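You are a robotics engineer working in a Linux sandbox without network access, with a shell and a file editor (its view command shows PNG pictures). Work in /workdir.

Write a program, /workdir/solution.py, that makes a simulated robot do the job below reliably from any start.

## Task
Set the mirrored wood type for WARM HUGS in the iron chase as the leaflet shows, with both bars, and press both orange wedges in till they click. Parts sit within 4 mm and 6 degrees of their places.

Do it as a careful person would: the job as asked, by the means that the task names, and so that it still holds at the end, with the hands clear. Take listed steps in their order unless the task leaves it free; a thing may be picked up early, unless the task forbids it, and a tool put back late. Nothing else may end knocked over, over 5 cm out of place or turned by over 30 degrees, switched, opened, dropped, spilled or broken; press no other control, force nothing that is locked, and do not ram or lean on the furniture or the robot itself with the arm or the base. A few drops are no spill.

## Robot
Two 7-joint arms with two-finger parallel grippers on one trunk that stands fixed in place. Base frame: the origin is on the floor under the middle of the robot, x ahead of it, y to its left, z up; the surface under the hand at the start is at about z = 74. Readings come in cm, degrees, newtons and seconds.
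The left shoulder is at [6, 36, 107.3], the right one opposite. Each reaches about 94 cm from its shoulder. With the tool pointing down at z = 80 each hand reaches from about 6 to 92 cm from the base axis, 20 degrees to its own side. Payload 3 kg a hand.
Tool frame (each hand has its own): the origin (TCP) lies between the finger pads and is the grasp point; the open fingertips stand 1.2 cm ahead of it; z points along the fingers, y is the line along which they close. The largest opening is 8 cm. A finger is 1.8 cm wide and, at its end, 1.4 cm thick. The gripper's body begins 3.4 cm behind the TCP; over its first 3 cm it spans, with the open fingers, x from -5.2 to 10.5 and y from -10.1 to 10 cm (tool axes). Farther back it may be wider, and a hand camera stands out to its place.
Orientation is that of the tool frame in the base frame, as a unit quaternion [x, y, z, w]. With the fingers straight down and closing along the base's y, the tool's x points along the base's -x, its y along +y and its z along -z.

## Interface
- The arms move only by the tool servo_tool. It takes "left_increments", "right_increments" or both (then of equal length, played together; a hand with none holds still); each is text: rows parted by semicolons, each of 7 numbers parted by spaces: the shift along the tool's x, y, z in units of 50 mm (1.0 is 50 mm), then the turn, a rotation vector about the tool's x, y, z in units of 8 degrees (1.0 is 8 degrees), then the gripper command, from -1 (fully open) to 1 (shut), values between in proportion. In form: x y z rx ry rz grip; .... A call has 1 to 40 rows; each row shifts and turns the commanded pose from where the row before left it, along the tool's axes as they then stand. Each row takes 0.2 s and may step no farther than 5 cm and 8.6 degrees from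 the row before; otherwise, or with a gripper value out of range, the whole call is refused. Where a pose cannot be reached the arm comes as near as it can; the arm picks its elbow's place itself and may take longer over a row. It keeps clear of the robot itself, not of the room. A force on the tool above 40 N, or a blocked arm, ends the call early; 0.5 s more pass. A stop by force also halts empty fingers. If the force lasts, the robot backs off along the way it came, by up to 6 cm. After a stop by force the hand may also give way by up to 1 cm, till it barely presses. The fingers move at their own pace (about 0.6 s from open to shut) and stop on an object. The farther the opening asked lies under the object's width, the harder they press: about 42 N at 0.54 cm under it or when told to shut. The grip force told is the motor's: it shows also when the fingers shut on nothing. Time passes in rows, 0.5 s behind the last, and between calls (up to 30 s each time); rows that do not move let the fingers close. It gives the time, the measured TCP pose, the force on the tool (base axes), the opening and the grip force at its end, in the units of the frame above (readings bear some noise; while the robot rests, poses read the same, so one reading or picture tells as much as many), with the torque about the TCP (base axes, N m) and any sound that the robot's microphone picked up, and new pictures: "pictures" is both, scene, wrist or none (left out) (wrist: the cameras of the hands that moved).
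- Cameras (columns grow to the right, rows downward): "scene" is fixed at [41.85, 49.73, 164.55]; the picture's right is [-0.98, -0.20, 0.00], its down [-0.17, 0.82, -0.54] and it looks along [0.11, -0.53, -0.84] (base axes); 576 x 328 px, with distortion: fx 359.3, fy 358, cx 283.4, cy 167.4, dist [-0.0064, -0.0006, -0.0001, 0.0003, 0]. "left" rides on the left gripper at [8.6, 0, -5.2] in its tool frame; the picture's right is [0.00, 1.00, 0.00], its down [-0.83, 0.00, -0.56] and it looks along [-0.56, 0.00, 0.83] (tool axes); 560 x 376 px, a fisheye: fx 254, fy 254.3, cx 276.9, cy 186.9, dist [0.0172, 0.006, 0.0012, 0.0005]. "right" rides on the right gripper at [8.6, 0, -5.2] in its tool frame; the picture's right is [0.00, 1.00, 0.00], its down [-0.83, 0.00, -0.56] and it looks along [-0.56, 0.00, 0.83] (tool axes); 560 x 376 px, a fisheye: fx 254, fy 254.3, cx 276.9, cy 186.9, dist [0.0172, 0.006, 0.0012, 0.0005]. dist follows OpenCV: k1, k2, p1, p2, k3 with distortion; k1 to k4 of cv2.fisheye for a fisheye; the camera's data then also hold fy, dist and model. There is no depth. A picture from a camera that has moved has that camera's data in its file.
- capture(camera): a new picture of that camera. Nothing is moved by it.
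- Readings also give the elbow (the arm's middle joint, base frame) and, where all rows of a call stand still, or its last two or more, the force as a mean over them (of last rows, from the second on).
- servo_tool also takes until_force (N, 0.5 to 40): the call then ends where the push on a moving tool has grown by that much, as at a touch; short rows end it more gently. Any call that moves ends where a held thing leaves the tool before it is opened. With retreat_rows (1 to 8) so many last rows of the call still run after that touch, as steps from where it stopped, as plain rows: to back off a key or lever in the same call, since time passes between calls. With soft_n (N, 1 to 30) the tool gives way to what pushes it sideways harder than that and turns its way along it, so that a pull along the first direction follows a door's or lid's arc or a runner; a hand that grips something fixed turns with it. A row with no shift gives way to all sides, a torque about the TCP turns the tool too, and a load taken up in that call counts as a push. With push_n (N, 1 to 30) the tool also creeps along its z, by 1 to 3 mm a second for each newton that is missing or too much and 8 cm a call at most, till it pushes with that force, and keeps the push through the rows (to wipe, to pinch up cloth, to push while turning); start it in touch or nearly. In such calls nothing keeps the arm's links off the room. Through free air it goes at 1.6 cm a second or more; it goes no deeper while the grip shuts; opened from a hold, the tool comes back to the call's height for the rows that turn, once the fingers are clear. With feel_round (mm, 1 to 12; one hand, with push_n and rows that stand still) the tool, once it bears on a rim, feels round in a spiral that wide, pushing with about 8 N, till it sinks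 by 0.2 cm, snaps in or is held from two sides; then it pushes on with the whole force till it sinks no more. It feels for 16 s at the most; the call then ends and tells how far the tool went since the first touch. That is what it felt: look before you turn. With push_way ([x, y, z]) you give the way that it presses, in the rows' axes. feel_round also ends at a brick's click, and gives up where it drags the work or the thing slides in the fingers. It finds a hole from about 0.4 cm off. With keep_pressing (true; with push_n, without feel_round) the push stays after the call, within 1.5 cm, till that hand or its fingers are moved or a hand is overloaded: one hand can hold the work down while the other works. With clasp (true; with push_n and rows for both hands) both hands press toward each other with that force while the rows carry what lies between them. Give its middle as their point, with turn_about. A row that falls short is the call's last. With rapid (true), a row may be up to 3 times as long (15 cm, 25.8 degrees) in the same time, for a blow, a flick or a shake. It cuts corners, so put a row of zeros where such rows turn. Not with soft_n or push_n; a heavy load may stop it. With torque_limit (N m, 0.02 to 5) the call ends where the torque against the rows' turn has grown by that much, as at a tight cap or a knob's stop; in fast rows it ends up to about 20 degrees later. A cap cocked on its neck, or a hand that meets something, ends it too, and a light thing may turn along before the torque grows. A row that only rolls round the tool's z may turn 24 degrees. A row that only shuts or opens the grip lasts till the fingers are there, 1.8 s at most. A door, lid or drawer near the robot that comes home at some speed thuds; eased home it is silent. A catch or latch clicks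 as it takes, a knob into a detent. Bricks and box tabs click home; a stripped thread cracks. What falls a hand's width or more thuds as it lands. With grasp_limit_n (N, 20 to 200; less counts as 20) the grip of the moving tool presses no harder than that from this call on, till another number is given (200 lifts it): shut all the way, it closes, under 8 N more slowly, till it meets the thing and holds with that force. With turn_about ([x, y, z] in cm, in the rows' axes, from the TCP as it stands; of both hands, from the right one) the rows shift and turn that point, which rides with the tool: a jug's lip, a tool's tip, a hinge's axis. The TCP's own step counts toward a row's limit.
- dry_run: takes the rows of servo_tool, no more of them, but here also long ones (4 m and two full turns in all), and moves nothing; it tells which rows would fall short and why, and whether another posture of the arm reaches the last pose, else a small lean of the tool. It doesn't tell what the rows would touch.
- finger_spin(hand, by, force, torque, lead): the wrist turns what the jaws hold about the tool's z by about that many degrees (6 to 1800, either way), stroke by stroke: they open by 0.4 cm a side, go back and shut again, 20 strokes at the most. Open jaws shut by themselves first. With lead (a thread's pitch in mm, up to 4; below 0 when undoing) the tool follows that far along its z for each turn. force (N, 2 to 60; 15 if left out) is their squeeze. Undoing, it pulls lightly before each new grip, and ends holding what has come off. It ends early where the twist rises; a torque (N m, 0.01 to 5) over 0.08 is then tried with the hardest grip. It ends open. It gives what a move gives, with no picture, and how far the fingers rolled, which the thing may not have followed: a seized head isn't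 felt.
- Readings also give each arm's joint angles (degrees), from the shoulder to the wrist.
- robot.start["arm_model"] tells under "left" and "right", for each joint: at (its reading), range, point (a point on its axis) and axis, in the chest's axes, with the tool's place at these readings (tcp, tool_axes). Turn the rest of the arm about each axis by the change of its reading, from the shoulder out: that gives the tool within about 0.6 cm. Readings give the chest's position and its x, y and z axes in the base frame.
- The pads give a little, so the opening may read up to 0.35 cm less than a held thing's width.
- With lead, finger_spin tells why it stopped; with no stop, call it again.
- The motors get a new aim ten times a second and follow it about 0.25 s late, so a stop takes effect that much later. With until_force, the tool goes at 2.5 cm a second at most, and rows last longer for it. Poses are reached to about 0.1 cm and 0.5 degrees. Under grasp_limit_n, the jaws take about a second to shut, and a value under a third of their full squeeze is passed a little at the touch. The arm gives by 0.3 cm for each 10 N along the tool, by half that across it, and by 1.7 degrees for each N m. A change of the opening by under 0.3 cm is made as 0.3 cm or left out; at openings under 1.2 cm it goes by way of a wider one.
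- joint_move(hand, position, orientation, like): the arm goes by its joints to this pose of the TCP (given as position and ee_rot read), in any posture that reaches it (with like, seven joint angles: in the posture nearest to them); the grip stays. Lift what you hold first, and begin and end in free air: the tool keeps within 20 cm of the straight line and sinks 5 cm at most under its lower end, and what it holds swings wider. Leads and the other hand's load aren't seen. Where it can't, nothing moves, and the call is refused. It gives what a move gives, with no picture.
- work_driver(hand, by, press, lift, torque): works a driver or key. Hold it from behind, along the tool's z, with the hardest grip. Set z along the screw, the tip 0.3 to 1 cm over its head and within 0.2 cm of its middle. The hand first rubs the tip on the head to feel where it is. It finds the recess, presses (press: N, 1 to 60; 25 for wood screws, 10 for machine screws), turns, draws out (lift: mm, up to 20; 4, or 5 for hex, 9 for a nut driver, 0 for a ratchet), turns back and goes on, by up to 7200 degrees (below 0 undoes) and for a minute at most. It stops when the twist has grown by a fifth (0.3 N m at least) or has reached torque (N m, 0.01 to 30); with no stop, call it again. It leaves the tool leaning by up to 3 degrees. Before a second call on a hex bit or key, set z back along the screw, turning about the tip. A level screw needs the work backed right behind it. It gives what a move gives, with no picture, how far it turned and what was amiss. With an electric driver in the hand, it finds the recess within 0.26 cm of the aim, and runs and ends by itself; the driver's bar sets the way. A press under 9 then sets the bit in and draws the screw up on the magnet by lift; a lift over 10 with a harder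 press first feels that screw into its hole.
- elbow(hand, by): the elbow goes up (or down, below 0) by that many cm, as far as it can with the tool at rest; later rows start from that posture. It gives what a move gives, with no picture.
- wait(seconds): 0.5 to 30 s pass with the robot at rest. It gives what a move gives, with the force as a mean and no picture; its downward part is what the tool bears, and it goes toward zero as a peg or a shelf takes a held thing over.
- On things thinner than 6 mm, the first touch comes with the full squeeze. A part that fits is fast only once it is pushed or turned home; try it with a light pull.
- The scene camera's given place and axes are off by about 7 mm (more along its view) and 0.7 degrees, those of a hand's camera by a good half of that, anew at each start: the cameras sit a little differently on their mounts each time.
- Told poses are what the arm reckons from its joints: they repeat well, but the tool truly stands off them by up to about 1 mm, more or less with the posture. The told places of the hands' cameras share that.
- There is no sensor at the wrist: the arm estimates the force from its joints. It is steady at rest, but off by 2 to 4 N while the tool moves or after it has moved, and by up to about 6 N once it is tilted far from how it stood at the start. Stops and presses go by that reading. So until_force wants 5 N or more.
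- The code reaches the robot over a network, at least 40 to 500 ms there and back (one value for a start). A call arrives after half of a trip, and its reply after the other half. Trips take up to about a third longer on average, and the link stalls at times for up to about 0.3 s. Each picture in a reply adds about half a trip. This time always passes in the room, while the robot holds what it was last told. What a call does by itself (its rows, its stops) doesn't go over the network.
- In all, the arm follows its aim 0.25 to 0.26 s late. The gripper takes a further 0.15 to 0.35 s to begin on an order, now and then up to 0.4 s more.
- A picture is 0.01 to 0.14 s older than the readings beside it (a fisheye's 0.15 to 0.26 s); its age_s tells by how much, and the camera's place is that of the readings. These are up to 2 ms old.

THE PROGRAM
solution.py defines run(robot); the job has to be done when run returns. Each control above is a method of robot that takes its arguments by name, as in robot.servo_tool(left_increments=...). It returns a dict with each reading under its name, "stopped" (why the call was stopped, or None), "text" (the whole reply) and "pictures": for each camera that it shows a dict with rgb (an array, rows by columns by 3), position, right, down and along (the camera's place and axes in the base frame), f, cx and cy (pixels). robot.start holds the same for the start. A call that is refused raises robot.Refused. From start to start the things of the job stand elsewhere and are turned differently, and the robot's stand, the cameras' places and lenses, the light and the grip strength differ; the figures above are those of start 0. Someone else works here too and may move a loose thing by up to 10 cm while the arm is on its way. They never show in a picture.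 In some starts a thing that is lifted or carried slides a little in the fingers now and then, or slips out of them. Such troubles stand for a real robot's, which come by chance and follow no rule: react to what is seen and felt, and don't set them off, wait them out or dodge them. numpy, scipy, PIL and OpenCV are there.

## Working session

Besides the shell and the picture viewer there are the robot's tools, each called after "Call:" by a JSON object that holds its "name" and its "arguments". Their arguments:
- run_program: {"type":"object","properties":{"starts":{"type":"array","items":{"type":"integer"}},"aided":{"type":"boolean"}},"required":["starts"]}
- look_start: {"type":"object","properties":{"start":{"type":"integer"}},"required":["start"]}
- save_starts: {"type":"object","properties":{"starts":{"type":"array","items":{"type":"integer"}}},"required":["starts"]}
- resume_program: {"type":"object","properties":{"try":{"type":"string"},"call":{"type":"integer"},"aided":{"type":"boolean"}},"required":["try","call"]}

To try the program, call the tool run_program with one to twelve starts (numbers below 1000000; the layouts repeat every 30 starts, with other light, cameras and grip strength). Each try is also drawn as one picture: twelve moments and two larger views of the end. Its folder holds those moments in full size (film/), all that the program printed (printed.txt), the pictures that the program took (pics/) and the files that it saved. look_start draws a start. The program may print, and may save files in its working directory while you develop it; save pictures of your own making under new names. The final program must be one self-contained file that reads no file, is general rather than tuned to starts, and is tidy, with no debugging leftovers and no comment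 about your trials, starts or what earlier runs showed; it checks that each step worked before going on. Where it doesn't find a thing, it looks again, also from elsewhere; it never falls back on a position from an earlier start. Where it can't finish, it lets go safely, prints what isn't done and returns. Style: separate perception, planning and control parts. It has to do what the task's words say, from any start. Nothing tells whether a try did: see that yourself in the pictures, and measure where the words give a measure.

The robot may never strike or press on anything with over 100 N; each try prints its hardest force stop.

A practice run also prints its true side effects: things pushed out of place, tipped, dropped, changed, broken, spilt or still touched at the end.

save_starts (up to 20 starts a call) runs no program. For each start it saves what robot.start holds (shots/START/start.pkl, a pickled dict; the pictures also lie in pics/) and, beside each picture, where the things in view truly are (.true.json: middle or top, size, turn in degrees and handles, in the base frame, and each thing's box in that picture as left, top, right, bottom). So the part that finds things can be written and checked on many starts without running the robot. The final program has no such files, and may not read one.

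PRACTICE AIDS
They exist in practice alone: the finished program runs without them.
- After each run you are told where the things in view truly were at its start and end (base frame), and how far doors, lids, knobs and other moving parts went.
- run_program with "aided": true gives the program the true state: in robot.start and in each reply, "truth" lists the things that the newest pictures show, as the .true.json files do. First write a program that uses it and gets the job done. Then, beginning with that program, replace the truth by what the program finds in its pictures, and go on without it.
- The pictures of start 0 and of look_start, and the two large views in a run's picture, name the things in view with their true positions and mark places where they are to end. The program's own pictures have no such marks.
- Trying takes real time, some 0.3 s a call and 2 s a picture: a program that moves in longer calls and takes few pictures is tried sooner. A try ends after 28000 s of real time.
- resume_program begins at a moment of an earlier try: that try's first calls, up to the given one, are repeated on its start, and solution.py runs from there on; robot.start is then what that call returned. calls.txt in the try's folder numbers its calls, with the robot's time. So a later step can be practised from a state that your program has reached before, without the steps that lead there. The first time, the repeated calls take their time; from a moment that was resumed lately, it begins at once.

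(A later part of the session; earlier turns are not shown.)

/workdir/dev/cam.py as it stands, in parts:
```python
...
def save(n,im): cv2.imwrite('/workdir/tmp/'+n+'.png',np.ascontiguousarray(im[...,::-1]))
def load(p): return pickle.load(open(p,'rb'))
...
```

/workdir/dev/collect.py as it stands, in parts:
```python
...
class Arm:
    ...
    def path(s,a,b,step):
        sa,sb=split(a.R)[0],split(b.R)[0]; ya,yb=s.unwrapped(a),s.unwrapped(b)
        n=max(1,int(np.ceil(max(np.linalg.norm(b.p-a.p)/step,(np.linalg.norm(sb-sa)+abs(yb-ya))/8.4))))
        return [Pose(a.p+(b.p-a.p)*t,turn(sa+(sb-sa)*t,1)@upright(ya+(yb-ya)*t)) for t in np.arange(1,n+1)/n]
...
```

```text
truly, at the end (base frame, cm): letter w block middle [88.8, -28.7, 75.2], turned 172.0 degrees; letter a block middle [77.9, 27.1, 75.8], turned -52.0 degrees; letter r block middle [55.8, -15.2, 75.8], turned -87.0 degrees; letter m block middle [63.0, 13.4, 75.8], turned -99.0 degrees; heart block middle [69.9, 17.9, 75.8], turned -54.0 degrees; brown reglet bar middle [45.9, 26.2, 75.4], turned 106.0 degrees; fir block middle [50.6, -26.6, 75.8], turned -16.0 degrees; letter h block middle [65.7, 29.0, 75.8], turned -32.0 degrees; letter u block middle [67.3, -26.0, 75.8], turned 17.0 degrees; letter g block middle [76.4, 19.3, 75.8], turned 88.0 degrees; letter s block middle [75.5, -5.1, 75.8], turned -119.0 degrees; snowflake block middle [58.5, 35.1, 75.6], turned 148.0 degrees; blue foot stick middle [47.6, 4.3, 75.4], turned 129.0 degrees; orange quoin wedge middle [56.1, 19.3, 75.3], turned -104.0 degrees; orange quoin wedge middle [57.0, -23.1, 75.3], turned 100.0 degrees; iron chase middle [65.3, -2.0, 75.4], turned -90.0 degrees
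l survey0 1.8 [40. 25. 98.] [-0.02 -0.03  0.02] [ 0.  -0.1  0.1] F [ 1.2 -0.8  4.5] [11.1, -26.4, 7.4, 159.9, 4.5, 46.2, 14.7]
r survey0 4.3 [ 40. -19.  98.] [-0.04 -0.07 -0.02] [0. 0. 0.] F [-0.4 -1.7  0.2] [14.8, -22.2, 12.2, 156.2, 6.4, 45.7, 21.6]
l survey1 6.6 [ 60.  25. 103.] [ 0.   -0.03 -0.03] [-0.  -0.1  0. ] F [-1.5 -1.1  1.1] [6.7, 3.0, 4.9, 121.2, -0.3, 55.7, 11.8]
r survey1 8.9 [ 60. -19. 103.] [-0.03 -0.06 -0.02] [0. 0. 0.] F [ 1.7 -1.8  0.1] [9.0, 5.5, 8.6, 118.1, -1.0, 56.6, 18.2]
l survey2 11.2 [64. 45. 98.] [ 0.06 -0.06 -0.02] [ 0.  -0.1 -0. ] F [ 0.3 -0.4  1.4] [-4.9, 12.5, -4.1, 116.5, 1.1, 51.0, -9.5]
r survey2 13.5 [ 64. -39.  98.] [-0.05  0.03  0.02] [0. 0. 0.] F [ 2.7 -1.3 -0.7] [-2.6, 11.3, -0.4, 118.0, 0.1, 50.6, -3.0]
Traceback (most recent call last):
  File "solution.py", line 166, in run
    L=T['letterpress leaflet']; C=vec(*T['iron chase']['centre'][:2],76.2)
      ~^^^^^^^^^^^^^^^^^^^^^^^
KeyError: 'letterpress leaflet'

start 9: the program ran to its end; ended at 116 s after 46 calls; force stops 0; side effects: none; picture: runs/011_start9/film.png
truly, at the start (base frame, cm): letter w block middle [71.2, 3.1, 75.8], turned -142.0 degrees; letter a block middle [71.0, 17.0, 75.8], turned -27.0 degrees; letter r block middle [48.2, -6.8, 75.8], turned -128.0 degrees; letter m block middle [38.8, 21.5, 75.8], turned -158.0 degrees; heart block middle [71.8, 25.2, 75.8], turned -60.0 degrees; brown reglet bar middle [46.6, 41.8, 75.4], turned 29.0 degrees; fir block middle [42.1, 5.7, 75.8], turned -171.0 degrees; letter h block middle [39.5, 12.8, 75.8], turned 72.0 degrees; letter u block middle [61.2, -19.0, 75.8], turned 154.0 degrees; letter g block middle [65.9, 27.9, 75.8], turned 7.0 degrees; letter s block middle [68.6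, -23.6, 75.8], turned 93.0 degrees; snowflake block middle [58.2, 36.4, 75.8], turned -128.0 degrees; blue foot stick middle [50.0, -18.7, 75.4], turned -27.0 degrees; orange quoin wedge middle [46.9, 15.5, 75.3], turned 53.0 degrees; orange quoin wedge middle [50.6, -1.4, 75.3], turned -84.0 degrees; letterpress leaflet middle [88.2, -1.2, 87.3], turned -89.0 degrees
truly, at the end (base frame, cm): letter w block middle [71.2, 3.1, 75.8], turned -142.0 degrees; letter a block middle [71.0, 17.0, 75.8], turned -27.0 degrees; letter r block middle [48.2, -6.8, 75.8], turned -128.0 degrees; letter m block middle [38.8, 21.5, 75.8], turned -158.0 degrees; heart block middle [71.8, 25.2, 75.8], turned -60.0 degrees; brown reglet bar middle [46.6, 41.8, 75.4], turned 29.0 degrees; fir block middle [42.1, 5.7, 75.8], turned -171.0 degrees; letter h block middle [39.5, 12.8, 75.8], turned 72.0 degrees; letter u block middle [61.2, -19.0, 75.8], turned 154.0 degrees; letter g block middle [65.9, 27.9, 75.8], turned 7.0 degrees; letter s block middle [68.6, -23.6, 75.8], turned 93.0 degrees; snowflake block middle [58.2, 36.4, 75.8], turned -128.0 degrees; blue foot stick middle [50.0, -18.7, 75.4], turned -27.0 degrees; orange quoin wedge middle [46.9, 15.5, 75.3], turned 53.0 degrees; orange quoin wedge middle [50.6, -1.4, 75.3], turned -84.0 degrees
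3, 4.7, 51.0, -33.6]
r cal0 76.0 [60.3  8.  87.2] [ 0.08 -0.07 -0.16] [ 0.   0.2 -0.2] F [ 0.4 -1.6 -0.7] [27.1, 40.7, 14.3, 90.4, -11.9, 50.5, 45.9]
r cal1 77.9 [55.3  8.  85.2] [ 0.   -0.02  0.04] [-0.3  0.1 -0.2] F [-0.1 -1.8 -1.3] [43.9, 32.0, -1.9, 111.9, -35.8, 23.9, 73.8]
r cal2 81.9 [53.3  8.  87.2] [ 0.   -0.01  0.01] [ 0.1  0.2 -0.2] F [ 1.  -0.5 -1.4] [15.1, 35.6, 30.6, 104.5, -23.8, 46.4, -32.1]
r cal3 83.6 [60.3  8.  81.7] [ 0.   -0.05 -0.02] [-0.3  0.2 -0.2] F [ 1.3 -0.8 -1.8] [17.5, 49.0, 26.1, 89.0, -26.4, 48.6, -36.3]
r None 84.8 [60.3  8.  76.7] [0.04 0.   0.05] [-0.2  0.1 -0.2] F [-0.6  0.3 -1.4] [19.1, 54.3, 24.0, 86.9, -28.0, 45.1, -35.6]
    ["stopped in row 6 (right hand): the force on the tool changed by as much as was asked; the commanded pose now lies on the row's line, as far along as the tool got"]
r touch 86.7 [60.3  8.  75.7] [0.05 0.   0.51] [-0.3  0.2 -0.2] F [ 0.3 -0.8 -0.7] [19.3, 55.0, 23.7, 86.6, -28.1, 44.7, -35.5]
r None 87.6 [60.3  8.  80.2] [-0.11 -0.04 -0.11] [ 0.2 -0.   0. ] F [ 0.5  0.8 -0.4] [17.9, 50.3, 25.4, 89.2, -26.8, 46.5, -36.1]
r cal4 89.2 [67.3 10.  85.2] [ 0.   -0.04  0.05] [ 0.2 -0.  -0.1] F [ 0.1 -0.7  0.3] [21.0, 58.2, 25.3, 65.3, -24.2, 61.4, -42.8]
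r cal5 91.0 [60.3  8.  93.2] [ 0.05 -0.06  0.01] [ 0.2 -0.  -0.1] F [ 1.6 -1.1 -0.7] [15.3, 38.3, 29.5, 89.2, -20.9, 57.9, -39.2]
r cal6 94.0 [60.3  8.  86.2] [0.05 0.02 0.03] [ 0.   0.1 -0.1] F [-0.3 -1.5  0. ] [8.4, 48.5, 38.5, 89.0, -34.6, 55.0, -107.3]
r near_letter_r_block 98.5 [48.2 -6.8 82.3] [ 0.03  0.03 -0.03] [ 0.3 -0.   0.1] F [ 1.4 -0.6 -1.2] [10.3, 22.0, 22.3, 134.0, -18.0, 26.5, -4.8]
r near_letter_u_block 101.0 [ 61.2 -19.   82.3] [ 0.03 -0.05 -0.06] [ 0.3 -0.1 -0.1] F [ 1.  -0.9 -0.7] [-3.6, 29.4, 19.9, 120.8, -17.8, 32.3, -34.7]
r near_letter_s_block 104.2 [ 68.6 -23.6  82.3] [ 0.03  0.04 -0.05] [ 0.1 -0.1  0.2] F [ 0.2 -0.4  0.1] [3.8, 35.7, 7.8, 106.9, -7.2, 37.7, 12.6]
r near_blue_foot_stick 107.5 [ 50.  -18.7  81.9] [-0.04  0.03 -0.03] [0.2 0.1 0.2] F [ 1.3  0.4 -0.3] [-1.4, 17.6, 20.4, 141.9, -15.6, 22.3, -30.6]
r near_orange_quoin_wedge[50.6,_-1.4,_75.3] 110.6 [50.6 -1.4 81.8] [-0.02 -0.02  0.09] [0.3 0.  0.1] F [ 1.2 -1.6 -0.7] [21.1, 27.6, 15.8, 123.7, -14.0, 30.2, 41.3]
r None 111.6 [50.59 -1.41 86.  ] [ 0.   -0.1  -0.01] [0.3 0.  0.1] F [ 1.  -0.6 -1.2] [19.7, 22.2, 17.7, 124.5, -11.3, 34.6, 39.4]
r park 115.5 [ 40. -42. 100.] [ 0.16  0.   -0.09] [ 0.1 -0.1 -0.1] F [ 1.2 -0.4  0.3] [-3.8, -30.7, -6.5, 160.1, -4.1, 50.5, -26.7]

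start 11: the program crashed; ended at 13 s after 6 calls; force stops 0; side effects: none; picture: runs/011_start11/film.png
truly, at the start (base frame, cm): letter w block middle [82.5, -16.4, 75.8], turned 100.0 degrees; letter a block middle [80.7, 42.8, 75.8], turned -24.0 degrees; letter r block middle [69.0, -6.3, 75.8], turned -99.0 degrees; letter m block middle [52.9, 39.7, 75.8], turned -93.0 degrees; heart block middle [74.0, 28.7, 75.8], turned -152.0 degrees; brown reglet bar middle [52.7, 30.1, 75.4], turned 161.0 degrees; fir block middle [67.0, -22.6, 75.8], turned -157.0 degrees; letter h block middle [67.5, 45.5, 75.8], turned 10.0 degrees; letter u block middle [80.3, 13.1, 75.8], turned -11.0 degrees; letter g block middle [72.9, 43.2, 75.8], turned -113.0 degrees; letter s block middle [80.6, -10.3, 75.8], turned -79.0 degrees; snowflake block middle [61.2, 48.6, 75.8], turned -16.0 degrees; blue foot stick middle [62.4, -12.0, 75.4], turned -1.0 degrees; orange quoin wedge middle [60.1, 10.2, 75.3], turned 27.0 degrees; orange quoin wedge middle [46.6, 4.0, 74.7], turned 79.0 degrees; green project board middle [65.8, 13.0, 74.3], turned -90.0 degrees
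truly, at the end (base frame, cm): letter w block middle [82.5, -16.4, 75.8], turned 100.0 degrees; letter a block middle [80.7, 42.8, 75.8], turned -24.0 degrees; letter r block middle [69.0, -6.3, 75.8], turned -99.0 degrees; letter m block middle [52.9, 39.7, 75.8], turned -93.0 degrees; heart block middle [74.0, 28.7, 75.8], turned -152.0 degrees; brown reglet bar middle [52.7, 30.1, 75.4], turned 161.0 degrees; fir block middle [67.0, -22.6, 75.8], turned -157.0 degrees; letter h block middle [67.5, 45.5, 75.8], turned 10.0 degrees; letter u block middle [80.3, 13.1, 75.8], turned -11.0 degrees; letter g block middle [72.9, 43.2, 75.8], turned -113.0 degrees; letter s block middle [80.6, -10.3, 75.8], turned -79.0 degrees; snowflake block middle [61.2, 48.6, 75.8], turned -16.0 degrees; blue foot stick middle [62.4, -12.0, 75.4], turned -1.0 degrees; orange quoin wedge middle [60.1, 10.2, 75.3], turned 27.0 degrees; orange quoin wedge middle [46.6, 4.0, 74.7], turned 79.0 degrees; iron chase middle [70.3, 13.0, 75.4], turned -90.0 degrees
l survey0 2.2 [40. 25. 98.] [ 0.   -0.03 -0.02] [0.  0.  0.1] F [-0.2  0.4 -1.4] [9.6, -26.3, 8.9, 159.8, 5.5, 46.3, 14.0]
r survey0 4.4 [ 40. -19.  98.] [-0.07  0.01 -0.06] [0.  0.  0.1] F [3.2 0.6 0.1] [20.3, -21.8, 6.6, 156.2, 3.4, 45.4, 24.0]
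l survey1 6.4 [ 60.  25. 103.] [ 0.05 -0.03 -0.05] [0.  0.  0.1] F [ 0.6 -0.6 -0.7] [5.0, 3.1, 6.6, 121.1, -0.4, 55.8, 11.9]
r survey1 8.5 [ 60. -19. 103.] [ 0.05 -0.01  0.02] [0.  0.  0.1] F [-1.3  0.1  0. ] [14.9, 5.5, 2.6, 117.8, -0.3, 56.6, 17.6]
l survey2 10.5 [64. 45. 98.] [-0.03 -0.01  0.06] [0.  0.  0.1] F [ 1.5 -0.9 -1.9] [-6.4, 12.3, -2.5, 116.5, 0.7, 51.2, -9.2]
r survey2 12.5 [ 64. -39.  98.] [-0.08 -0.03  0.04] [0.  0.  0.1] F [-0.7 -0.4  0.5] [2.8, 11.3, -6.0, 118.0, 1.5, 50.7, -4.1]
Traceback (most recent call last):
  File "solution.py", line 166, in run
    L=T['letterpress leaflet']; C=vec(*T['iron chase']['centre'][:2],76.2)
      ~^^^^^^^^^^^^^^^^^^^^^^^
KeyError: 'letterpress leaflet'

start 16: the program ran to its end; ended at 99 s after 45 calls; force stops 0; side effects: none; picture: runs/011_start16/film.png
truly, at the start (base frame, cm): letter w block middle [60.4, -23.5, 75.8], turned -172.0 degrees; letter a block middle [71.8, 27.5, 75.2], turned -27.0 degrees; letter r block middle [47.6, -34.2, 75.8], turned -107.0 degrees; letter m block middle [33.2, 23.6, 75.8], turned 151.0 degrees; heart block middle [61.1, 4.7, 75.8], turned -65.0 degrees; brown reglet bar middle [30.7, 6.1, 75.4], turned -99.0 degrees; fir block middle [31.7, -14.1, 75.8], turned 28.0 degrees; letter h block middle [43.4, 32.4, 75.8], turned -41.0 degrees; letter u block middle [53.0, -16.2, 75.8], turned -180.0 degrees; letter g block middle [55.3, 10.5, 75.8], turned 84.0 degrees; letter s block middle [64.9, -28.2, 75.5], turned 90.0 degrees; snowflake block middle [47.6, 16.9, 75.8], turned 94.0 degrees; blue foot stick middle [35.8, -13.5, 75.4], turned -88.0 degrees; orange quoin wedge middle [45.5, 22.3, 75.3], turned -60.0 degrees; orange quoin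 wedge middle [43.2, -18.4, 75.3], turned 24.0 degrees; iron chase middle [50.3, -2.0, 75.4], turned -90.0 degrees
truly, at the end (base frame, cm): letter w block middle [60.4, -23.5, 75.8], turned -172.0 degrees; letter a block middle [71.8, 27.5, 75.2], turned -27.0 degrees; letter r block middle [47.6, -34.2, 75.8], turned -107.0 degrees; letter m block middle [33.2, 23.6, 75.8], turned 151.0 degrees; heart block middle [61.1, 4.7, 75.8], turned -65.0 degrees; brown reglet bar middle [30.7, 6.1, 75.4], turned -99.0 degrees; fir block middle [31.7, -14.1, 75.8], turned 28.0 degrees; letter h block middle [43.4, 32.4, 75.8], turned -41.0 degrees; letter u block middle [53.0, -16.2, 75.8], turned -180.0 degrees; letter g block middle [55.3, 10.5, 75.8], turned 84.0 degrees; letter s block middle [64.9, -28.2, 75.5], turned 90.0 degrees; snowflake block middle [47.6, 16.9, 75.8], turned 94.0 degrees; blue foot stick middle [35.8, -13.5, 75.4], turned -88.0 degrees; orange quoin wedge middle [45.5, 22.3, 75.3], turned -60.0 degrees; orange quoin wedge middle [43.2, -18.4, 75.3], turned 24.0 degrees
3 -2.  87.2] [0.09 0.04 0.05] [ 0.2 -0.  -0.2] F [ 2.  -1.1 -1.5] [7.0, 14.9, 34.1, 136.1, -15.5, 32.4, -36.5]
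r cal3 66.7 [50.3 -2.  81.7] [ 0.02 -0.04  0.02] [ 0.   0.  -0.2] F [ 0.9 -1.6  0. ] [9.8, 29.3, 26.2, 124.2, -24.5, 31.4, -35.5]
r None 67.7 [50.3 -2.  76.7] [0.04 0.01 0.04] [-0.  -0.2 -0.1] F [ 1.3 -0.5  1.2] [13.2, 36.0, 21.9, 122.0, -28.9, 26.9, -32.5]
    ["stopped in row 6 (right hand): the force on the tool changed by as much as was asked; the commanded pose now lies on the row's line, as far along as the tool got"]
r touch 69.4 [50.3 -2.  75.7] [0.06 0.01 0.54] [ 0.   0.  -0.2] F [ 1.4 -0.3  1.7] [13.6, 36.6, 21.4, 121.8, -29.2, 26.5, -32.2]
r None 70.2 [50.3 -2.  80.2] [-0.1   0.01  0.02] [ 0.1 -0.1 -0.1] F [ 1.2 -0.8 -0.8] [10.9, 31.1, 24.9, 123.9, -25.9, 29.9, -34.4]
r cal4 71.5 [57.3 -0.  85.2] [ 0.04  0.03 -0.02] [ 0.2 -0.   0.4] F [ 1.  -1.3 -0.2] [9.6, 34.0, 26.8, 109.4, -22.2, 41.7, -41.1]
r cal5 73.1 [50.3 -2.  93.2] [-0.06 -0.06 -0.04] [ 0.1 -0.1  0.3] F [ 1.4 -0.3 -1.3] [3.8, 14.8, 34.2, 124.7, -12.1, 43.5, -44.5]
r cal6 75.9 [50.3 -2.  86.2] [ 0.02  0.03 -0.07] [-0.2 -0.1  0.1] F [ 0.5 -0.7 -0.1] [-3.2, 27.0, 40.3, 124.2, -28.7, 38.2, -107.9]
r near_letter_w_block 81.1 [ 60.4 -23.5  82.3] [ 0.07  0.04 -0.02] [0.  0.  0.1] F [ 2.3 -0.4  0.4] [5.6, 25.6, 7.0, 125.1, -5.9, 29.7, 9.0]
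r near_letter_r_block 84.1 [ 47.6 -34.2  82.3] [ 0.06 -0.03 -0.05] [-0.1  0.1  0. ] F [ 1.9 -1.6  0.1] [-13.3, 10.0, 14.1, 152.6, -8.0, 17.9, -64.8]
r near_fir_block 86.7 [ 31.7 -14.1  82.3] [-0.02 -0.08  0.02] [ 0.1 -0.1  0.1] F [ 1.4 -1.1  0.9] [0.5, 1.0, 39.0, 167.0, -2.8, 12.1, 14.2]
r near_letter_u_block 89.1 [ 53.  -16.2  82.3] [ 0.01 -0.01  0.02] [ 0.  -0.2  0.2] F [ 0.7 -0.3  0. ] [-2.9, 21.7, 23.6, 134.7, -19.5, 26.4, 36.5]
r near_letter_s_block 91.3 [ 64.9 -28.2  82. ] [ 0.02  0.03 -0.02] [-0.  -0.2  0.3] F [ 1.1 -1.3 -0.4] [-11.5, 31.7, 18.8, 116.9, -17.7, 33.9, 19.1]
r near_blue_foot_stick 94.3 [ 35.8 -13.5  81.9] [-0.07 -0.01 -0.01] [-0.1 -0.2  0.1] F [ 0.1 -1.1  0.5] [1.6, 6.9, 31.7, 160.3, -15.7, 14.1, 46.3]
r near_orange_quoin_wedge[43.2,_-18.4,_75.3] 96.3 [ 43.2 -18.4  81.8] [ 0.03 -0.03  0.  ] [-0.1 -0.1  0.1] F [ 1.3 -1.3  1.3] [-5.2, 11.5, 26.8, 153.2, -18.0, 17.3, 14.2]
r None 97.1 [ 43.21 -18.41  86.  ] [ 0.03 -0.01 -0.03] [ 0.  -0.1  0. ] F [ 1.6 -0.9 -1.4] [-9.3, 2.6, 33.9, 154.3, -3.7, 23.5, 3.9]
r park 99.2 [ 40. -42. 100.] [-0.05  0.03  0.05] [ 0.5 -0.1  0.4] F [ 0.1  0.5 -1.2] [-20.8, -31.7, 11.2, 160.3, 8.1, 51.2, -36.7]

start 17: the program ran to its end; ended at 127 s after 46 calls; force stops 0; side effects: none; picture: runs/011_start17/film.png
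truly, at the start (base frame, cm): letter w block middle [81.7, -20.6, 75.2], turned 94.0 degrees; letter a block middle [65.6, 30.4, 75.8], turned 145.0 degrees; letter r block middle [47.6, -33.4, 75.7], turned -124.0 degrees; letter m block middle [41.4, 32.9, 75.8], turned 23.0 degrees; heart block middle [66.5, -4.1, 75.8], turned -142.0 degrees; brown reglet bar middle [39.2, 11.0, 75.4], turned -169.0 degrees; fir block middle [54.1, -30.3, 75.8], turned 30.0 degrees; letter h block middle [36.3, 22.6, 75.8], turned -73.0 degrees; letter u block middle [66.6, 2.8, 75.8], turned -12.0 degrees; letter g block middle [65.6, 15.0, 75.8], turned 21.0 degrees; letter s block middle [60.1, -26.5, 75.8], turned -176.0 degrees; snowflake block middle [45.4, 20.0, 75.8], turned -49.0 degrees; blue foot stick middle [40.4, -20.7, 75.4], turned -1.0 degrees; orange quoin wedge middle [35.4, 27.6, 75.3], turned 133.0 degrees; orange quoin wedge middle [34.0, 3.5, 75.3], turned 84.0 degrees; letterpress leaflet middle [82.6, 7.7, 87.3], turned -87.0 degrees
truly, at the end (base frame, cm): letter w block middle [81.7, -20.6, 75.2], turned 94.0 degrees; letter a block middle [65.6, 30.4, 75.8], turned 145.0 degrees; letter r block middle [47.6, -33.4, 75.7], turned -124.0 degrees; letter m block middle [41.4, 32.9, 75.8], turned 24.0 degrees; heart block middle [66.5, -4.1, 75.8], turned -143.0 degrees; brown reglet bar middle [39.2, 11.0, 75.4], turned -169.0 degrees; fir block middle [54.1, -30.3, 75.8], turned 30.0 degrees; letter h block middle [36.3, 22.6, 75.8], turned -73.0 degrees; letter u block middle [66.6, 2.8, 75.8], turned -12.0 degrees; letter g block middle [65.6, 15.0, 75.8], turned 21.0 degrees; letter s block middle [60.1, -26.5, 75.8], turned -176.0 degrees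; snowflake block middle [45.4, 20.0, 75.8], turned -49.0 degrees; blue foot stick middle [40.4, -20.7, 75.4], turned -1.0 degrees; orange quoin wedge middle [35.4, 27.6, 75.3], turned 134.0 degrees; orange quoin wedge middle [34.0, 3.5, 75.3], turned 84.0 degrees
 83.8 [48.3  3.  87.2] [ 0.02 -0.03  0.07] [ 0.4 -0.1  0.2] F [ 1.6 -2.   1.5] [10.7, 24.9, 32.0, 121.6, -20.7, 38.4, -33.5]
r cal3 85.8 [55.3  3.  81.7] [ 0.06 -0.02 -0.02] [ 0.2 -0.   0.3] F [ 0.7 -0.6  1.1] [13.2, 38.5, 26.1, 108.1, -25.7, 39.2, -35.7]
r None 87.3 [55.3  3.  76.7] [0.02 0.07 0.06] [ 0.2 -0.   0.3] F [-0.4 -0.5  0.3] [15.6, 44.3, 23.1, 106.3, -28.4, 35.2, -33.9]
    ["stopped in row 6 (right hand): the force on the tool changed by as much as was asked; the commanded pose now lies on the row's line, as far along as the tool got"]
r touch 89.3 [55.3  3.  75.7] [ 0.   -0.01  0.52] [0.  0.  0.3] F [-0.9 -0.5  1.4] [15.8, 44.9, 22.8, 106.1, -28.7, 34.7, -33.8]
r None 90.5 [55.3  3.  80.2] [ 0.   -0.01  0.  ] [ 0.   0.  -0.2] F [ 1.4 -0.3  0.7] [14.1, 40.0, 25.0, 107.9, -26.3, 37.7, -34.7]
r cal4 92.2 [62.3  5.  85.2] [ 0.01 -0.05  0.01] [ 0.   0.  -0.2] F [-0.4 -0.2  1. ] [14.6, 44.4, 25.9, 90.8, -23.4, 50.2, -40.6]
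r cal5 94.3 [55.3  3.  93.2] [ 0.06  0.01 -0.03] [ 0.   0.  -0.2] F [ 1.3 -0.6  1.5] [9.5, 26.4, 31.4, 108.2, -17.6, 50.1, -40.1]
r cal6 97.7 [55.3  3.  86.2] [ 0.02 -0.01  0.02] [ 0.2 -0.  -0.1] F [ 1.4 -2.6  2. ] [1.3, 37.6, 39.9, 108.2, -32.7, 46.0, -106.1]
r near_letter_w_block 102.9 [ 81.7 -20.6  81.7] [-0.08 -0.07 -0.05] [ 0.2 -0.1 -0.4] F [-0.5 -1.2  2.1] [-4.2, 54.3, 19.3, 81.8, -26.7, 32.1, -67.3]
r near_letter_r_block 106.5 [ 47.6 -33.4  82.2] [-0.05  0.09 -0.09] [ 0.3  0.  -0.1] F [ 0.1 -0.7  0.5] [-18.9, 10.6, 20.1, 152.6, -11.4, 17.7, -44.1]
r near_heart_block 110.1 [66.5 -4.1 82.3] [ 0.14 -0.01  0.03] [ 0.   0.3 -0.1] F [ 0.  -0.5 -0.5] [11.0, 44.2, 19.3, 93.7, -18.7, 45.5, 1.7]
r near_fir_block 113.4 [ 54.1 -30.3  82.3] [-0.09  0.02 -0.02] [ 0.1 -0.1 -0.1] F [-1.  -0.3  1. ] [-11.8, 17.7, 16.8, 140.1, -12.3, 23.3, -14.4]
r near_letter_u_block 116.9 [66.6  2.8 82.3] [ 0.09 -0.03  0.04] [ 0.2 -0.  -0.2] F [-1.5 -1.   1.9] [22.7, 48.7, 12.5, 83.6, -12.3, 48.9, 51.3]
r near_letter_s_block 120.2 [ 60.1 -26.5  82.3] [-0.09  0.05 -0.02] [ 0.1  0.  -0.1] F [-1.1  0.3  1.8] [-5.1, 25.0, 14.2, 127.0, -12.1, 29.2, 14.5]
r near_blue_foot_stick 123.2 [ 40.4 -20.7  81.9] [-0.03  0.02 -0.01] [ 0.   0.1 -0.3] F [-0.5  0.3  0.6] [1.0, 6.6, 20.8, 159.8, -9.3, 14.3, 31.8]
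r None 124.5 [ 40.38 -20.69  86.  ] [ 0.03 -0.02  0.  ] [ 0.1  0.1 -0.3] F [-0.5  1.1  1.5] [-0.1, -2.8, 24.8, 160.6, 3.4, 22.0, 22.7]
r park 127.0 [ 40. -42. 100.] [-0.1   0.02  0.02] [ 0.4 -0.3  0. ] F [-0.3 -0.6  0. ] [-8.8, -31.4, -1.4, 160.6, -0.4, 50.6, -29.8]

start 22: the program crashed; ended at 14 s after 6 calls; force stops 0; side effects: none; picture: runs/011_start22/film.png
truly, at the start (base frame, cm): letter w block middle [78.0, -24.7, 75.8], turned -91.0 degrees; letter a block middle [84.4, 35.2, 75.5], turned -93.0 degrees; letter r block middle [61.4, -23.6, 75.8], turned 9.0 degrees; letter m block middle [59.3, 33.4, 75.8], turned -77.0 degrees; heart block middle [78.3, 40.8, 75.8], turned -33.0 degrees; brown reglet bar middle [54.5, 13.9, 75.4], turned 95.0 degrees; fir block middle [66.3, -5.8, 75.8], turned 106.0 degrees; letter h block middle [61.2, 42.9, 75.8], turned -180.0 degrees; letter u block middle [87.2, -22.5, 75.2], turned 154.0 degrees; letter g block middle [77.2, 26.7, 75.8], turned -104.0 degrees; letter s block middle [74.7, -8.2, 75.8], turned 95.0 degrees; snowflake block middle [49.6, 18.1, 75.8], turned -141.0 degrees; blue foot stick middle [50.8, -15.4, 75.4], turned -84.0 degrees; orange quoin wedge middle [66.0, 45.2, 75.0], turned 151.0 degrees; orange quoin wedge middle [55.6, -15.3, 75.3], turned -130.0 degrees; green project board middle [65.8, 8.0, 74.3], turned -90.0 degrees
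truly, at the end (base frame, cm): letter w block middle [78.0, -24.7, 75.8], turned -91.0 degrees; letter a block middle [84.4, 35.2, 75.5], turned -93.0 degrees; letter r block middle [61.4, -23.6, 75.8], turned 9.0 degrees; letter m block middle [59.3, 33.4, 75.8], turned -77.0 degrees; heart block middle [78.3, 40.8, 75.8], turned -33.0 degrees; brown reglet bar middle [54.5, 13.9, 75.4], turned 95.0 degrees; fir block middle [66.3, -5.8, 75.8], turned 106.0 degrees; letter h block middle [61.2, 42.9, 75.8], turned -180.0 degrees; letter u block middle [87.2, -22.5, 75.2], turned 154.0 degrees; letter g block middle [77.2, 26.7, 75.8], turned -104.0 degrees; letter s block middle [74.7, -8.2, 75.8], turned 95.0 degrees; snowflake block middle [49.6, 18.1, 75.8], turned -141.0 degrees; blue foot stick middle [50.8, -15.4, 75.4], turned -84.0 degrees; orange quoin wedge middle [66.0, 45.2, 75.0], turned 151.0 degrees; orange quoin wedge middle [55.6, -15.3, 75.3], turned -130.0 degrees; iron chase middle [70.3, 8.0, 75.4], turned -90.0 degrees
l survey0 2.1 [40. 25. 98.] [ 0.   -0.01  0.  ] [ 0.  -0.2  0.1] F [-1.2 -0.4 -0.7] [8.6, -26.5, 10.0, 159.9, 6.1, 46.2, 13.5]
r survey0 4.4 [ 40. -19.  98.] [ 0.   -0.01 -0.05] [0.  0.  0.1] F [ 1.6 -0.7  0.5] [17.0, -21.8, 10.0, 156.0, 5.2, 45.5, 22.6]
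l survey1 6.7 [ 60.  25. 103.] [ 0.08 -0.03 -0.02] [0.1 0.1 0.1] F [-0.5 -1.7 -0.9] [3.8, 3.2, 7.8, 121.0, -0.6, 56.0, 12.0]
r survey1 8.9 [ 60. -19. 103.] [ 0.06 -0.03  0.  ] [0. 0. 0.] F [ 1.7 -0.2  0.5] [11.4, 5.6, 6.2, 117.8, -0.7, 56.6, 17.9]
l survey2 11.3 [64. 45. 98.] [-0.07  0.03 -0.01] [0.1 0.1 0.1] F [-0.6  0.  -0.1] [-7.5, 12.3, -1.4, 116.6, 0.2, 51.1, -8.9]
r survey2 13.6 [ 64. -39.  98.] [-0.04 -0.09  0.03] [0. 0. 0.] F [ 0.9  0.9 -0.3] [-0.5, 11.3, -2.6, 118.0, 0.7, 50.7, -3.6]
Traceback (most recent call last):
  File "solution.py", line 166, in run
    L=T['letterpress leaflet']; C=vec(*T['iron chase']['centre'][:2],76.2)
      ~^^^^^^^^^^^^^^^^^^^^^^^
KeyError: 'letterpress leaflet'

start 24: the program crashed; ended at 13 s after 6 calls; force stops 0; side effects: none; picture: runs/011_start24/film.png
truly, at the start (base frame, cm): letter w block middle [62.2, -20.7, 75.8], turned -34.0 degrees; letter a block middle [57.8, 41.1, 75.8], turned 21.0 degrees; letter r block middle [55.5, -26.3, 75.8], turned 101.0 degrees; letter m block middle [43.0, 32.3, 75.8], turned 106.0 degrees; heart block middle [53.6, 35.6, 75.8], turned -57.0 degrees; brown reglet bar middle [33.8, 12.8, 75.4], turned 98.0 degrees; fir block middle [35.1, -2.8, 75.8], turned -93.0 degrees; letter h block middle [36.6, 39.4, 75.8], turned 110.0 degrees; letter u block middle [55.4, -9.2, 75.8], turned -135.0 degrees; letter g block middle [61.1, 30.9, 75.8], turned -65.0 degrees; letter s block middle [61.0, 5.3, 75.8], turned -173.0 degrees; snowflake block middle [29.0, 6.9, 75.8], turned -172.0 degrees; blue foot stick middle [41.2, -27.4, 75.4], turned -28.0 degrees; orange quoin wedge middle [47.9, 43.1, 75.3], turned 64.0 degrees; orange quoin wedge middle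 [34.9, -14.8, 75.3], turned -65.0 degrees; letterpress leaflet middle [77.3, 10.1, 87.3], turned -84.0 degrees
truly, at the end (base frame, cm): letter w block middle [62.2, -20.7, 75.8], turned -34.0 degrees; letter a block middle [57.8, 41.1, 75.8], turned 21.0 degrees; letter r block middle [55.5, -26.3, 75.8], turned 101.0 degrees; letter m block middle [43.0, 32.3, 75.8], turned 106.0 degrees; heart block middle [53.6, 35.6, 75.8], turned -57.0 degrees; brown reglet bar middle [33.8, 12.8, 75.4], turned 98.0 degrees; fir block middle [35.1, -2.8, 75.8], turned -93.0 degrees; letter h block middle [36.6, 39.4, 75.8], turned 110.0 degrees; letter u block middle [55.4, -9.2, 75.8], turned -135.0 degrees; letter g block middle [61.1, 30.9, 75.8], turned -65.0 degrees; letter s block middle [61.0, 5.3, 75.8], turned -173.0 degrees; snowflake block middle [29.0, 6.9, 75.8], turned -172.0 degrees; blue foot stick middle [41.2, -27.4, 75.4], turned -28.0 degrees; orange quoin wedge middle [47.9, 43.1, 75.3], turned 64.0 degrees; orange quoin wedge middle [34.9, -14.8, 75.3], turned -65.0 degrees; letterpress leaflet middle [77.3, 10.1, 87.3], turned -84.0 degrees
l survey0 1.8 [40. 25. 98.] [-0.02  0.02 -0.01] [0. 0. 0.] F [ 1.1 -1.   0.6] [11.3, -26.3, 7.1, 159.9, 4.3, 46.3, 14.7]
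r survey0 3.8 [ 40. -19.  98.] [-0.07 -0.04  0.01] [0. 0. 0.] F [1.1 0.7 0.8] [19.4, -21.9, 7.4, 156.2, 3.9, 45.6, 23.6]
l survey1 6.0 [ 60.  25. 103.] [ 0.01  0.01 -0.03] [0. 0. 0.] F [ 2.2 -1.1  0. ] [7.0, 3.0, 4.5, 121.2, -0.3, 55.9, 11.7]
r survey1 8.1 [ 60. -19. 103.] [0.03 0.02 0.01] [0. 0. 0.] F [ 1.4 -0.6  2. ] [14.0, 5.5, 3.5, 117.9, -0.3, 56.6, 17.7]
l survey2 10.3 [64. 45. 98.] [-0.02  0.02 -0.04] [ 0.  0. -0.] F [ 0.4 -1.1 -0.3] [-4.6, 12.5, -4.4, 116.5, 1.2, 51.1, -9.7]
r survey2 12.5 [ 64. -39.  98.] [ 0.04 -0.02  0.  ] [ 0.1 -0.   0. ] F [ 0.4 -0.8  0.6] [1.9, 11.5, -5.1, 117.8, 1.4, 50.7, -3.9]
Traceback (most recent call last):
  File "solution.py", line 166, in run
    L=T['letterpress leaflet']; C=vec(*T['iron chase']['centre'][:2],76.2)
                                       ~^^^^^^^^^^^^^^
KeyError: 'iron chase'

start 25: the program crashed; ended at 12 s after 6 calls; force stops 0; side effects: none; picture: runs/011_start25/film.png
truly, at the start (base frame, cm): letter w block middle [72.2, -27.1, 75.8], turned -163.0 degrees; letter a block middle [66.7, 35.8, 75.8], turned 65.0 degrees; letter r block middle [40.5, -17.5, 75.8], turned 50.0 degrees; letter m block middle [55.2, 37.8, 75.8], turned 19.0 degrees; heart block middle [66.2, 22.0, 75.8], turned 97.0 degrees; brown reglet bar middle [36.3, 22.4, 74.6], turned 84.0 degrees; fir block middle [60.4, -11.8, 75.8], turned -154.0 degrees; letter h block middle [52.0, 17.4, 75.8], turned 42.0 degrees; letter u block middle [71.1, -11.2, 75.8], turned 61.0 degrees; letter g block middle [68.7, 26.1, 75.8], turned -84.0 degrees; letter s block middle [65.3, -17.7, 75.8], turned 86.0 degrees; snowflake block middle [48.7, 37.0, 75.8], turned 130.0 degrees; blue foot stick middle [42.5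, 8.8, 75.4], turned 91.0 degrees; orange quoin wedge middle [45.2, 30.1, 75.3], turned -169.0 degrees; orange quoin wedge middle [49.4, -13.1, 75.3], turned -73.0 degrees; iron chase middle [60.3, 3.0, 75.4], turned -90.0 degrees
truly, at the end (base frame, cm): letter w block middle [72.2, -27.1, 75.8], turned -163.0 degrees; letter a block middle [66.7, 35.8, 75.8], turned 65.0 degrees; letter r block middle [40.5, -17.5, 75.8], turned 50.0 degrees; letter m block middle [55.2, 37.8, 75.8], turned 19.0 degrees; heart block middle [66.2, 22.0, 75.8], turned 97.0 degrees; brown reglet bar middle [36.3, 22.4, 74.6], turned 84.0 degrees; fir block middle [60.4, -11.8, 75.8], turned -154.0 degrees; letter h block middle [52.0, 17.4, 75.8], turned 42.0 degrees; letter u block middle [71.1, -11.2, 75.8], turned 61.0 degrees; letter g block middle [68.7, 26.1, 75.8], turned -84.0 degrees; letter s block middle [65.3, -17.7, 75.8], turned 86.0 degrees; snowflake block middle [48.7, 37.0, 75.8], turned 130.0 degrees; blue foot stick middle [42.5, 8.8, 75.4], turned 91.0 degrees; orange quoin wedge middle [45.2, 30.1, 75.3], turned -169.0 degrees; orange quoin wedge middle [49.4, -13.1, 75.3], turned -73.0 degrees
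l survey0 1.8 [40. 25. 98.] [ 0.01  0.02 -0.01] [ 0.  -0.1  0.1] F [-0.5 -0.5 -0.9] [12.3, -26.2, 6.0, 159.9, 3.6, 46.2, 15.2]
r survey0 3.4 [ 40. -19.  98.] [ 0.03 -0.08  0.01] [ 0.  -0.1  0. ] F [ 0.  -0.9  0.9] [16.2, -22.0, 10.8, 156.1, 5.6, 45.7, 22.3]
l survey1 5.4 [ 60.  25. 103.] [ 0.03 -0.06 -0.05] [-0.  -0.1  0. ] F [-0.7  0.9  0.7] [8.2, 3.1, 3.4, 121.1, -0.2, 55.7, 11.8]
r survey1 7.5 [ 60. -19. 103.] [ 0.04  0.01 -0.02] [0. 0. 0.] F [-0.5 -0.7  0.4] [10.6, 5.6, 7.1, 117.9, -0.8, 56.5, 18.0]
l survey2 9.5 [64. 45. 98.] [0.04 0.04 0.  ] [ 0.  0. -0.] F [-0.2 -1.7  0.1] [-3.6, 12.4, -5.5, 116.5, 1.5, 51.1, -9.9]
r survey2 11.5 [ 64. -39.  98.] [ 0.01 -0.02 -0.01] [ 0.1 -0.   0. ] F [-0.5 -0.1  0.3] [-1.3, 11.4, -1.8, 117.9, 0.5, 50.7, -3.4]
Traceback (most recent call last):
  File "solution.py", line 166, in run
    L=T['letterpress leaflet']; C=vec(*T['iron chase']['centre'][:2],76.2)
      ~^^^^^^^^^^^^^^^^^^^^^^^
KeyError: 'letterpress leaflet'

start 29: the program ran to its end; ended at 106 s after 46 calls; force stops 0; side effects: none; picture: runs/011_start29/film.png
truly, at the start (base frame, cm): letter w block middle [77.5, -27.5, 75.8], turned -34.0 degrees; letter a block middle [83.2, 22.6, 75.2], turned 143.0 degrees; letter r block middle [46.3, -3.1, 75.8], turned -79.0 degrees; letter m block middle [65.4, 21.8, 75.8], turned 11.0 degrees; heart block middle [70.6, 30.3, 75.8], turned -169.0 degrees; brown reglet bar middle [50.8, 9.5, 75.4], turned -88.0 degrees; fir block middle [63.8, -16.8, 75.8], turned 2.0 degrees; letter h block middle [53.7, 32.0, 75.8], turned 35.0 degrees; letter u block middle [75.1, -8.7, 75.8], turned -7.0 degrees; letter g block middle [74.3, 20.4, 75.8], turned -64.0 degrees; letter s block middle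 [71.8, -21.7, 75.8], turned 121.0 degrees; snowflake block middle [42.2, 9.8, 75.5], turned 79.0 degrees; blue foot stick middle [55.9, -36.0, 75.4], turned 6.0 degrees; orange quoin wedge middle [57.8, 19.8, 75.3], turned 62.0 degrees; orange quoin wedge middle [44.8, 2.9, 75.3], turned -42.0 degrees; iron chase middle [65.3, -2.0, 75.4], turned -90.0 degrees
truly, at the end (base frame, cm): letter w block middle [77.5, -27.5, 75.8], turned -34.0 degrees; letter a block middle [83.2, 22.6, 75.2], turned 143.0 degrees; letter r block middle [46.3, -3.1, 75.8], turned -79.0 degrees; letter m block middle [65.4, 21.8, 75.8], turned 11.0 degrees; heart block middle [70.6, 30.3, 75.8], turned -169.0 degrees; brown reglet bar middle [50.8, 9.5, 75.4], turned -88.0 degrees; fir block middle [63.8, -16.8, 75.8], turned 2.0 degrees; letter h block middle [53.7, 32.0, 75.8], turned 35.0 degrees; letter u block middle [75.1, -8.7, 75.8], turned -7.0 degrees; letter g block middle [74.3, 20.4, 75.8], turned -64.0 degrees; letter s block middle [71.8, -21.7, 75.8], turned 121.0 degrees; snowflake block middle [42.2, 9.8, 75.5], turned 79.0 degrees; blue foot stick middle [55.9, -36.0, 75.4], turned 6.0 degrees; orange quoin wedge middle [57.8, 19.8, 75.3], turned 62.0 degrees; orange quoin wedge middle [44.8, 2.9, 75.3], turned -42.0 degrees
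63.7]
r cal2 70.2 [58.3 -2.  87.2] [ 0.   -0.   -0.02] [-0.  -0.2 -0.1] F [-0.2  0.   2.1] [4.6, 32.0, 30.2, 110.1, -22.7, 43.8, -42.2]
r cal3 71.6 [65.3 -2.  81.7] [ 0.   -0.05 -0.04] [-0.1 -0.1 -0.2] F [-0.8  1.8  0.1] [7.8, 46.2, 25.5, 93.8, -25.8, 45.8, -45.1]
r None 72.7 [65.3 -2.  76.7] [0.04 0.01 0.02] [-0.  -0.2 -0.2] F [ 0.9 -0.3  1.8] [9.6, 51.8, 23.3, 91.7, -27.6, 42.2, -44.2]
    ["stopped in row 7 (right hand): the force on the tool changed by as much as was asked; the commanded pose now lies on the row's line, as far along as the tool got"]
r touch 74.7 [65.3 -2.  75.7] [ 0.   -0.01  0.54] [ 0.   0.  -0.2] F [-0.3 -0.6  1.3] [9.7, 52.3, 23.1, 91.5, -27.7, 42.0, -44.2]
r None 75.4 [65.3 -2.  80.2] [ 0.03 -0.03  0.  ] [-0.  -0.2 -0.2] F [ 0.7 -0.8  1.7] [8.5, 47.7, 24.7, 93.4, -26.2, 44.6, -44.9]
r cal4 76.8 [72.3 -0.  85.2] [-0.01  0.03  0.  ] [-0.  -0.2 -0.2] F [-0.9 -0.1  0.8] [12.0, 55.3, 24.7, 70.4, -23.7, 59.1, -50.5]
r cal5 78.5 [65.3 -2.  93.2] [ 0.   -0.05 -0.01] [-0.  -0.2 -0.2] F [-0.3  0.8  1.8] [5.6, 35.4, 29.1, 93.7, -20.0, 56.0, -48.4]
r cal6 81.3 [65.3 -2.  86.2] [0.02 0.05 0.03] [ 0.1  0.2 -0.3] F [-0.6 -0.4  2.9] [-1.9, 45.8, 38.3, 93.6, -33.6, 52.8, -115.9]
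r near_letter_w_block 85.3 [ 77.5 -27.5  82.3] [-0.07 -0.01 -0.03] [-0.1 -0.   0.1] F [-0.1  0.6  1.2] [-5.6, 49.2, 15.7, 83.6, -15.8, 49.3, -40.9]
r near_letter_r_block 88.6 [46.3 -3.1 82.3] [-0.06 -0.02 -0.02] [ 0.1 -0.1  0. ] F [ 1.4 -0.7  2.6] [23.3, 21.6, 14.6, 133.0, -12.1, 26.4, 36.9]
r near_fir_block 91.0 [ 63.8 -16.8  82.3] [ 0.06 -0.03 -0.04] [ 0.1  0.1 -0.2] F [-1.6 -0.6  0.5] [8.0, 32.1, 10.3, 113.7, -9.3, 35.0, 22.6]
r near_letter_u_block 93.3 [75.1 -8.7 82.3] [ 0.05 -0.03  0.02] [ 0.2 -0.1  0.1] F [ 0.3 -0.7  2.8] [15.2, 49.3, 7.8, 83.7, -8.6, 40.5, 33.0]
r near_letter_s_block 95.9 [ 71.8 -21.7  82.3] [-0.04  0.01 -0.01] [ 0.1 -0.3  0.1] F [-0.3 -0.1  2.7] [-0.2, 41.2, 14.0, 97.8, -13.6, 42.3, -10.6]
r near_blue_foot_stick 98.4 [ 55.9 -36.   81.9] [ 0.04  0.03 -0.02] [-0.1 -0.1 -0. ] F [ 0.  -0.7  0.7] [-9.4, 19.4, 8.5, 137.1, -7.3, 23.8, -0.7]
r near_orange_quoin_wedge[44.8,_2.9,_75.3] 101.6 [44.8  2.9 81.8] [0.01 0.04 0.04] [ 0.1 -0.2 -0.2] F [0.1 0.2 1.5] [19.6, 27.4, 23.9, 126.3, -22.2, 30.0, 12.8]
r None 102.6 [44.81  2.93 86.  ] [ 0.   -0.02  0.01] [-0.  -0.3 -0.2] F [-0.1 -0.5  1.2] [17.2, 21.9, 27.2, 127.2, -17.9, 34.2, 9.7]
r park 106.0 [ 40. -42. 100.] [-0.14  0.01  0.02] [ 0.  -0.2  0. ] F [0.9 0.2 1.7] [-12.5, -31.5, 2.6, 160.6, 1.8, 50.7, -31.4]
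```

```bash
cd /workdir && cat > tmp/t1.py <<'EOF'
import sys,pickle,numpy as np; sys.path.insert(0,'tmp'); sys.path.insert(0,'dev')
from cam import *
rows=[]
for s in (5,11,16,24):
    rows.append(np.hstack([load(f'runs/011_start{s}/survey{k}_{sd}.pkl')[0]['rgb'][::-1,::-1] for k,sd in ((0,'left'),(0,'right'),(1,'right'))]))
save('a',np.vstack(rows))
EOF
python3 tmp/t1.py; ls -l --time-style=full-iso runs/011_start*/printed.txt | cut -c30-
```

```text
 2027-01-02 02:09:16.782775438 +0000 runs/011_start0/printed.txt
 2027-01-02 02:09:07.270626575 +0000 runs/011_start11/printed.txt
 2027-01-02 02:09:59.478210417 +0000 runs/011_start16/printed.txt
 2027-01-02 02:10:21.102211207 +0000 runs/011_start17/printed.txt
 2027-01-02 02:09:24.847214177 +0000 runs/011_start2/printed.txt
 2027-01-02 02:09:26.360754737 +0000 runs/011_start22/printed.txt
 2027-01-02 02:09:07.159110611 +0000 runs/011_start24/printed.txt
 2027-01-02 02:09:06.228529237 +0000 runs/011_start25/printed.txt
 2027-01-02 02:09:55.342377519 +0000 runs/011_start29/printed.txt
 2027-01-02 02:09:17.248198150 +0000 runs/011_start4/printed.txt
 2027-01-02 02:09:24.010369607 +0000 runs/011_start5/printed.txt
 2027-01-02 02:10:05.772310328 +0000 runs/011_start9/printed.txt
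```

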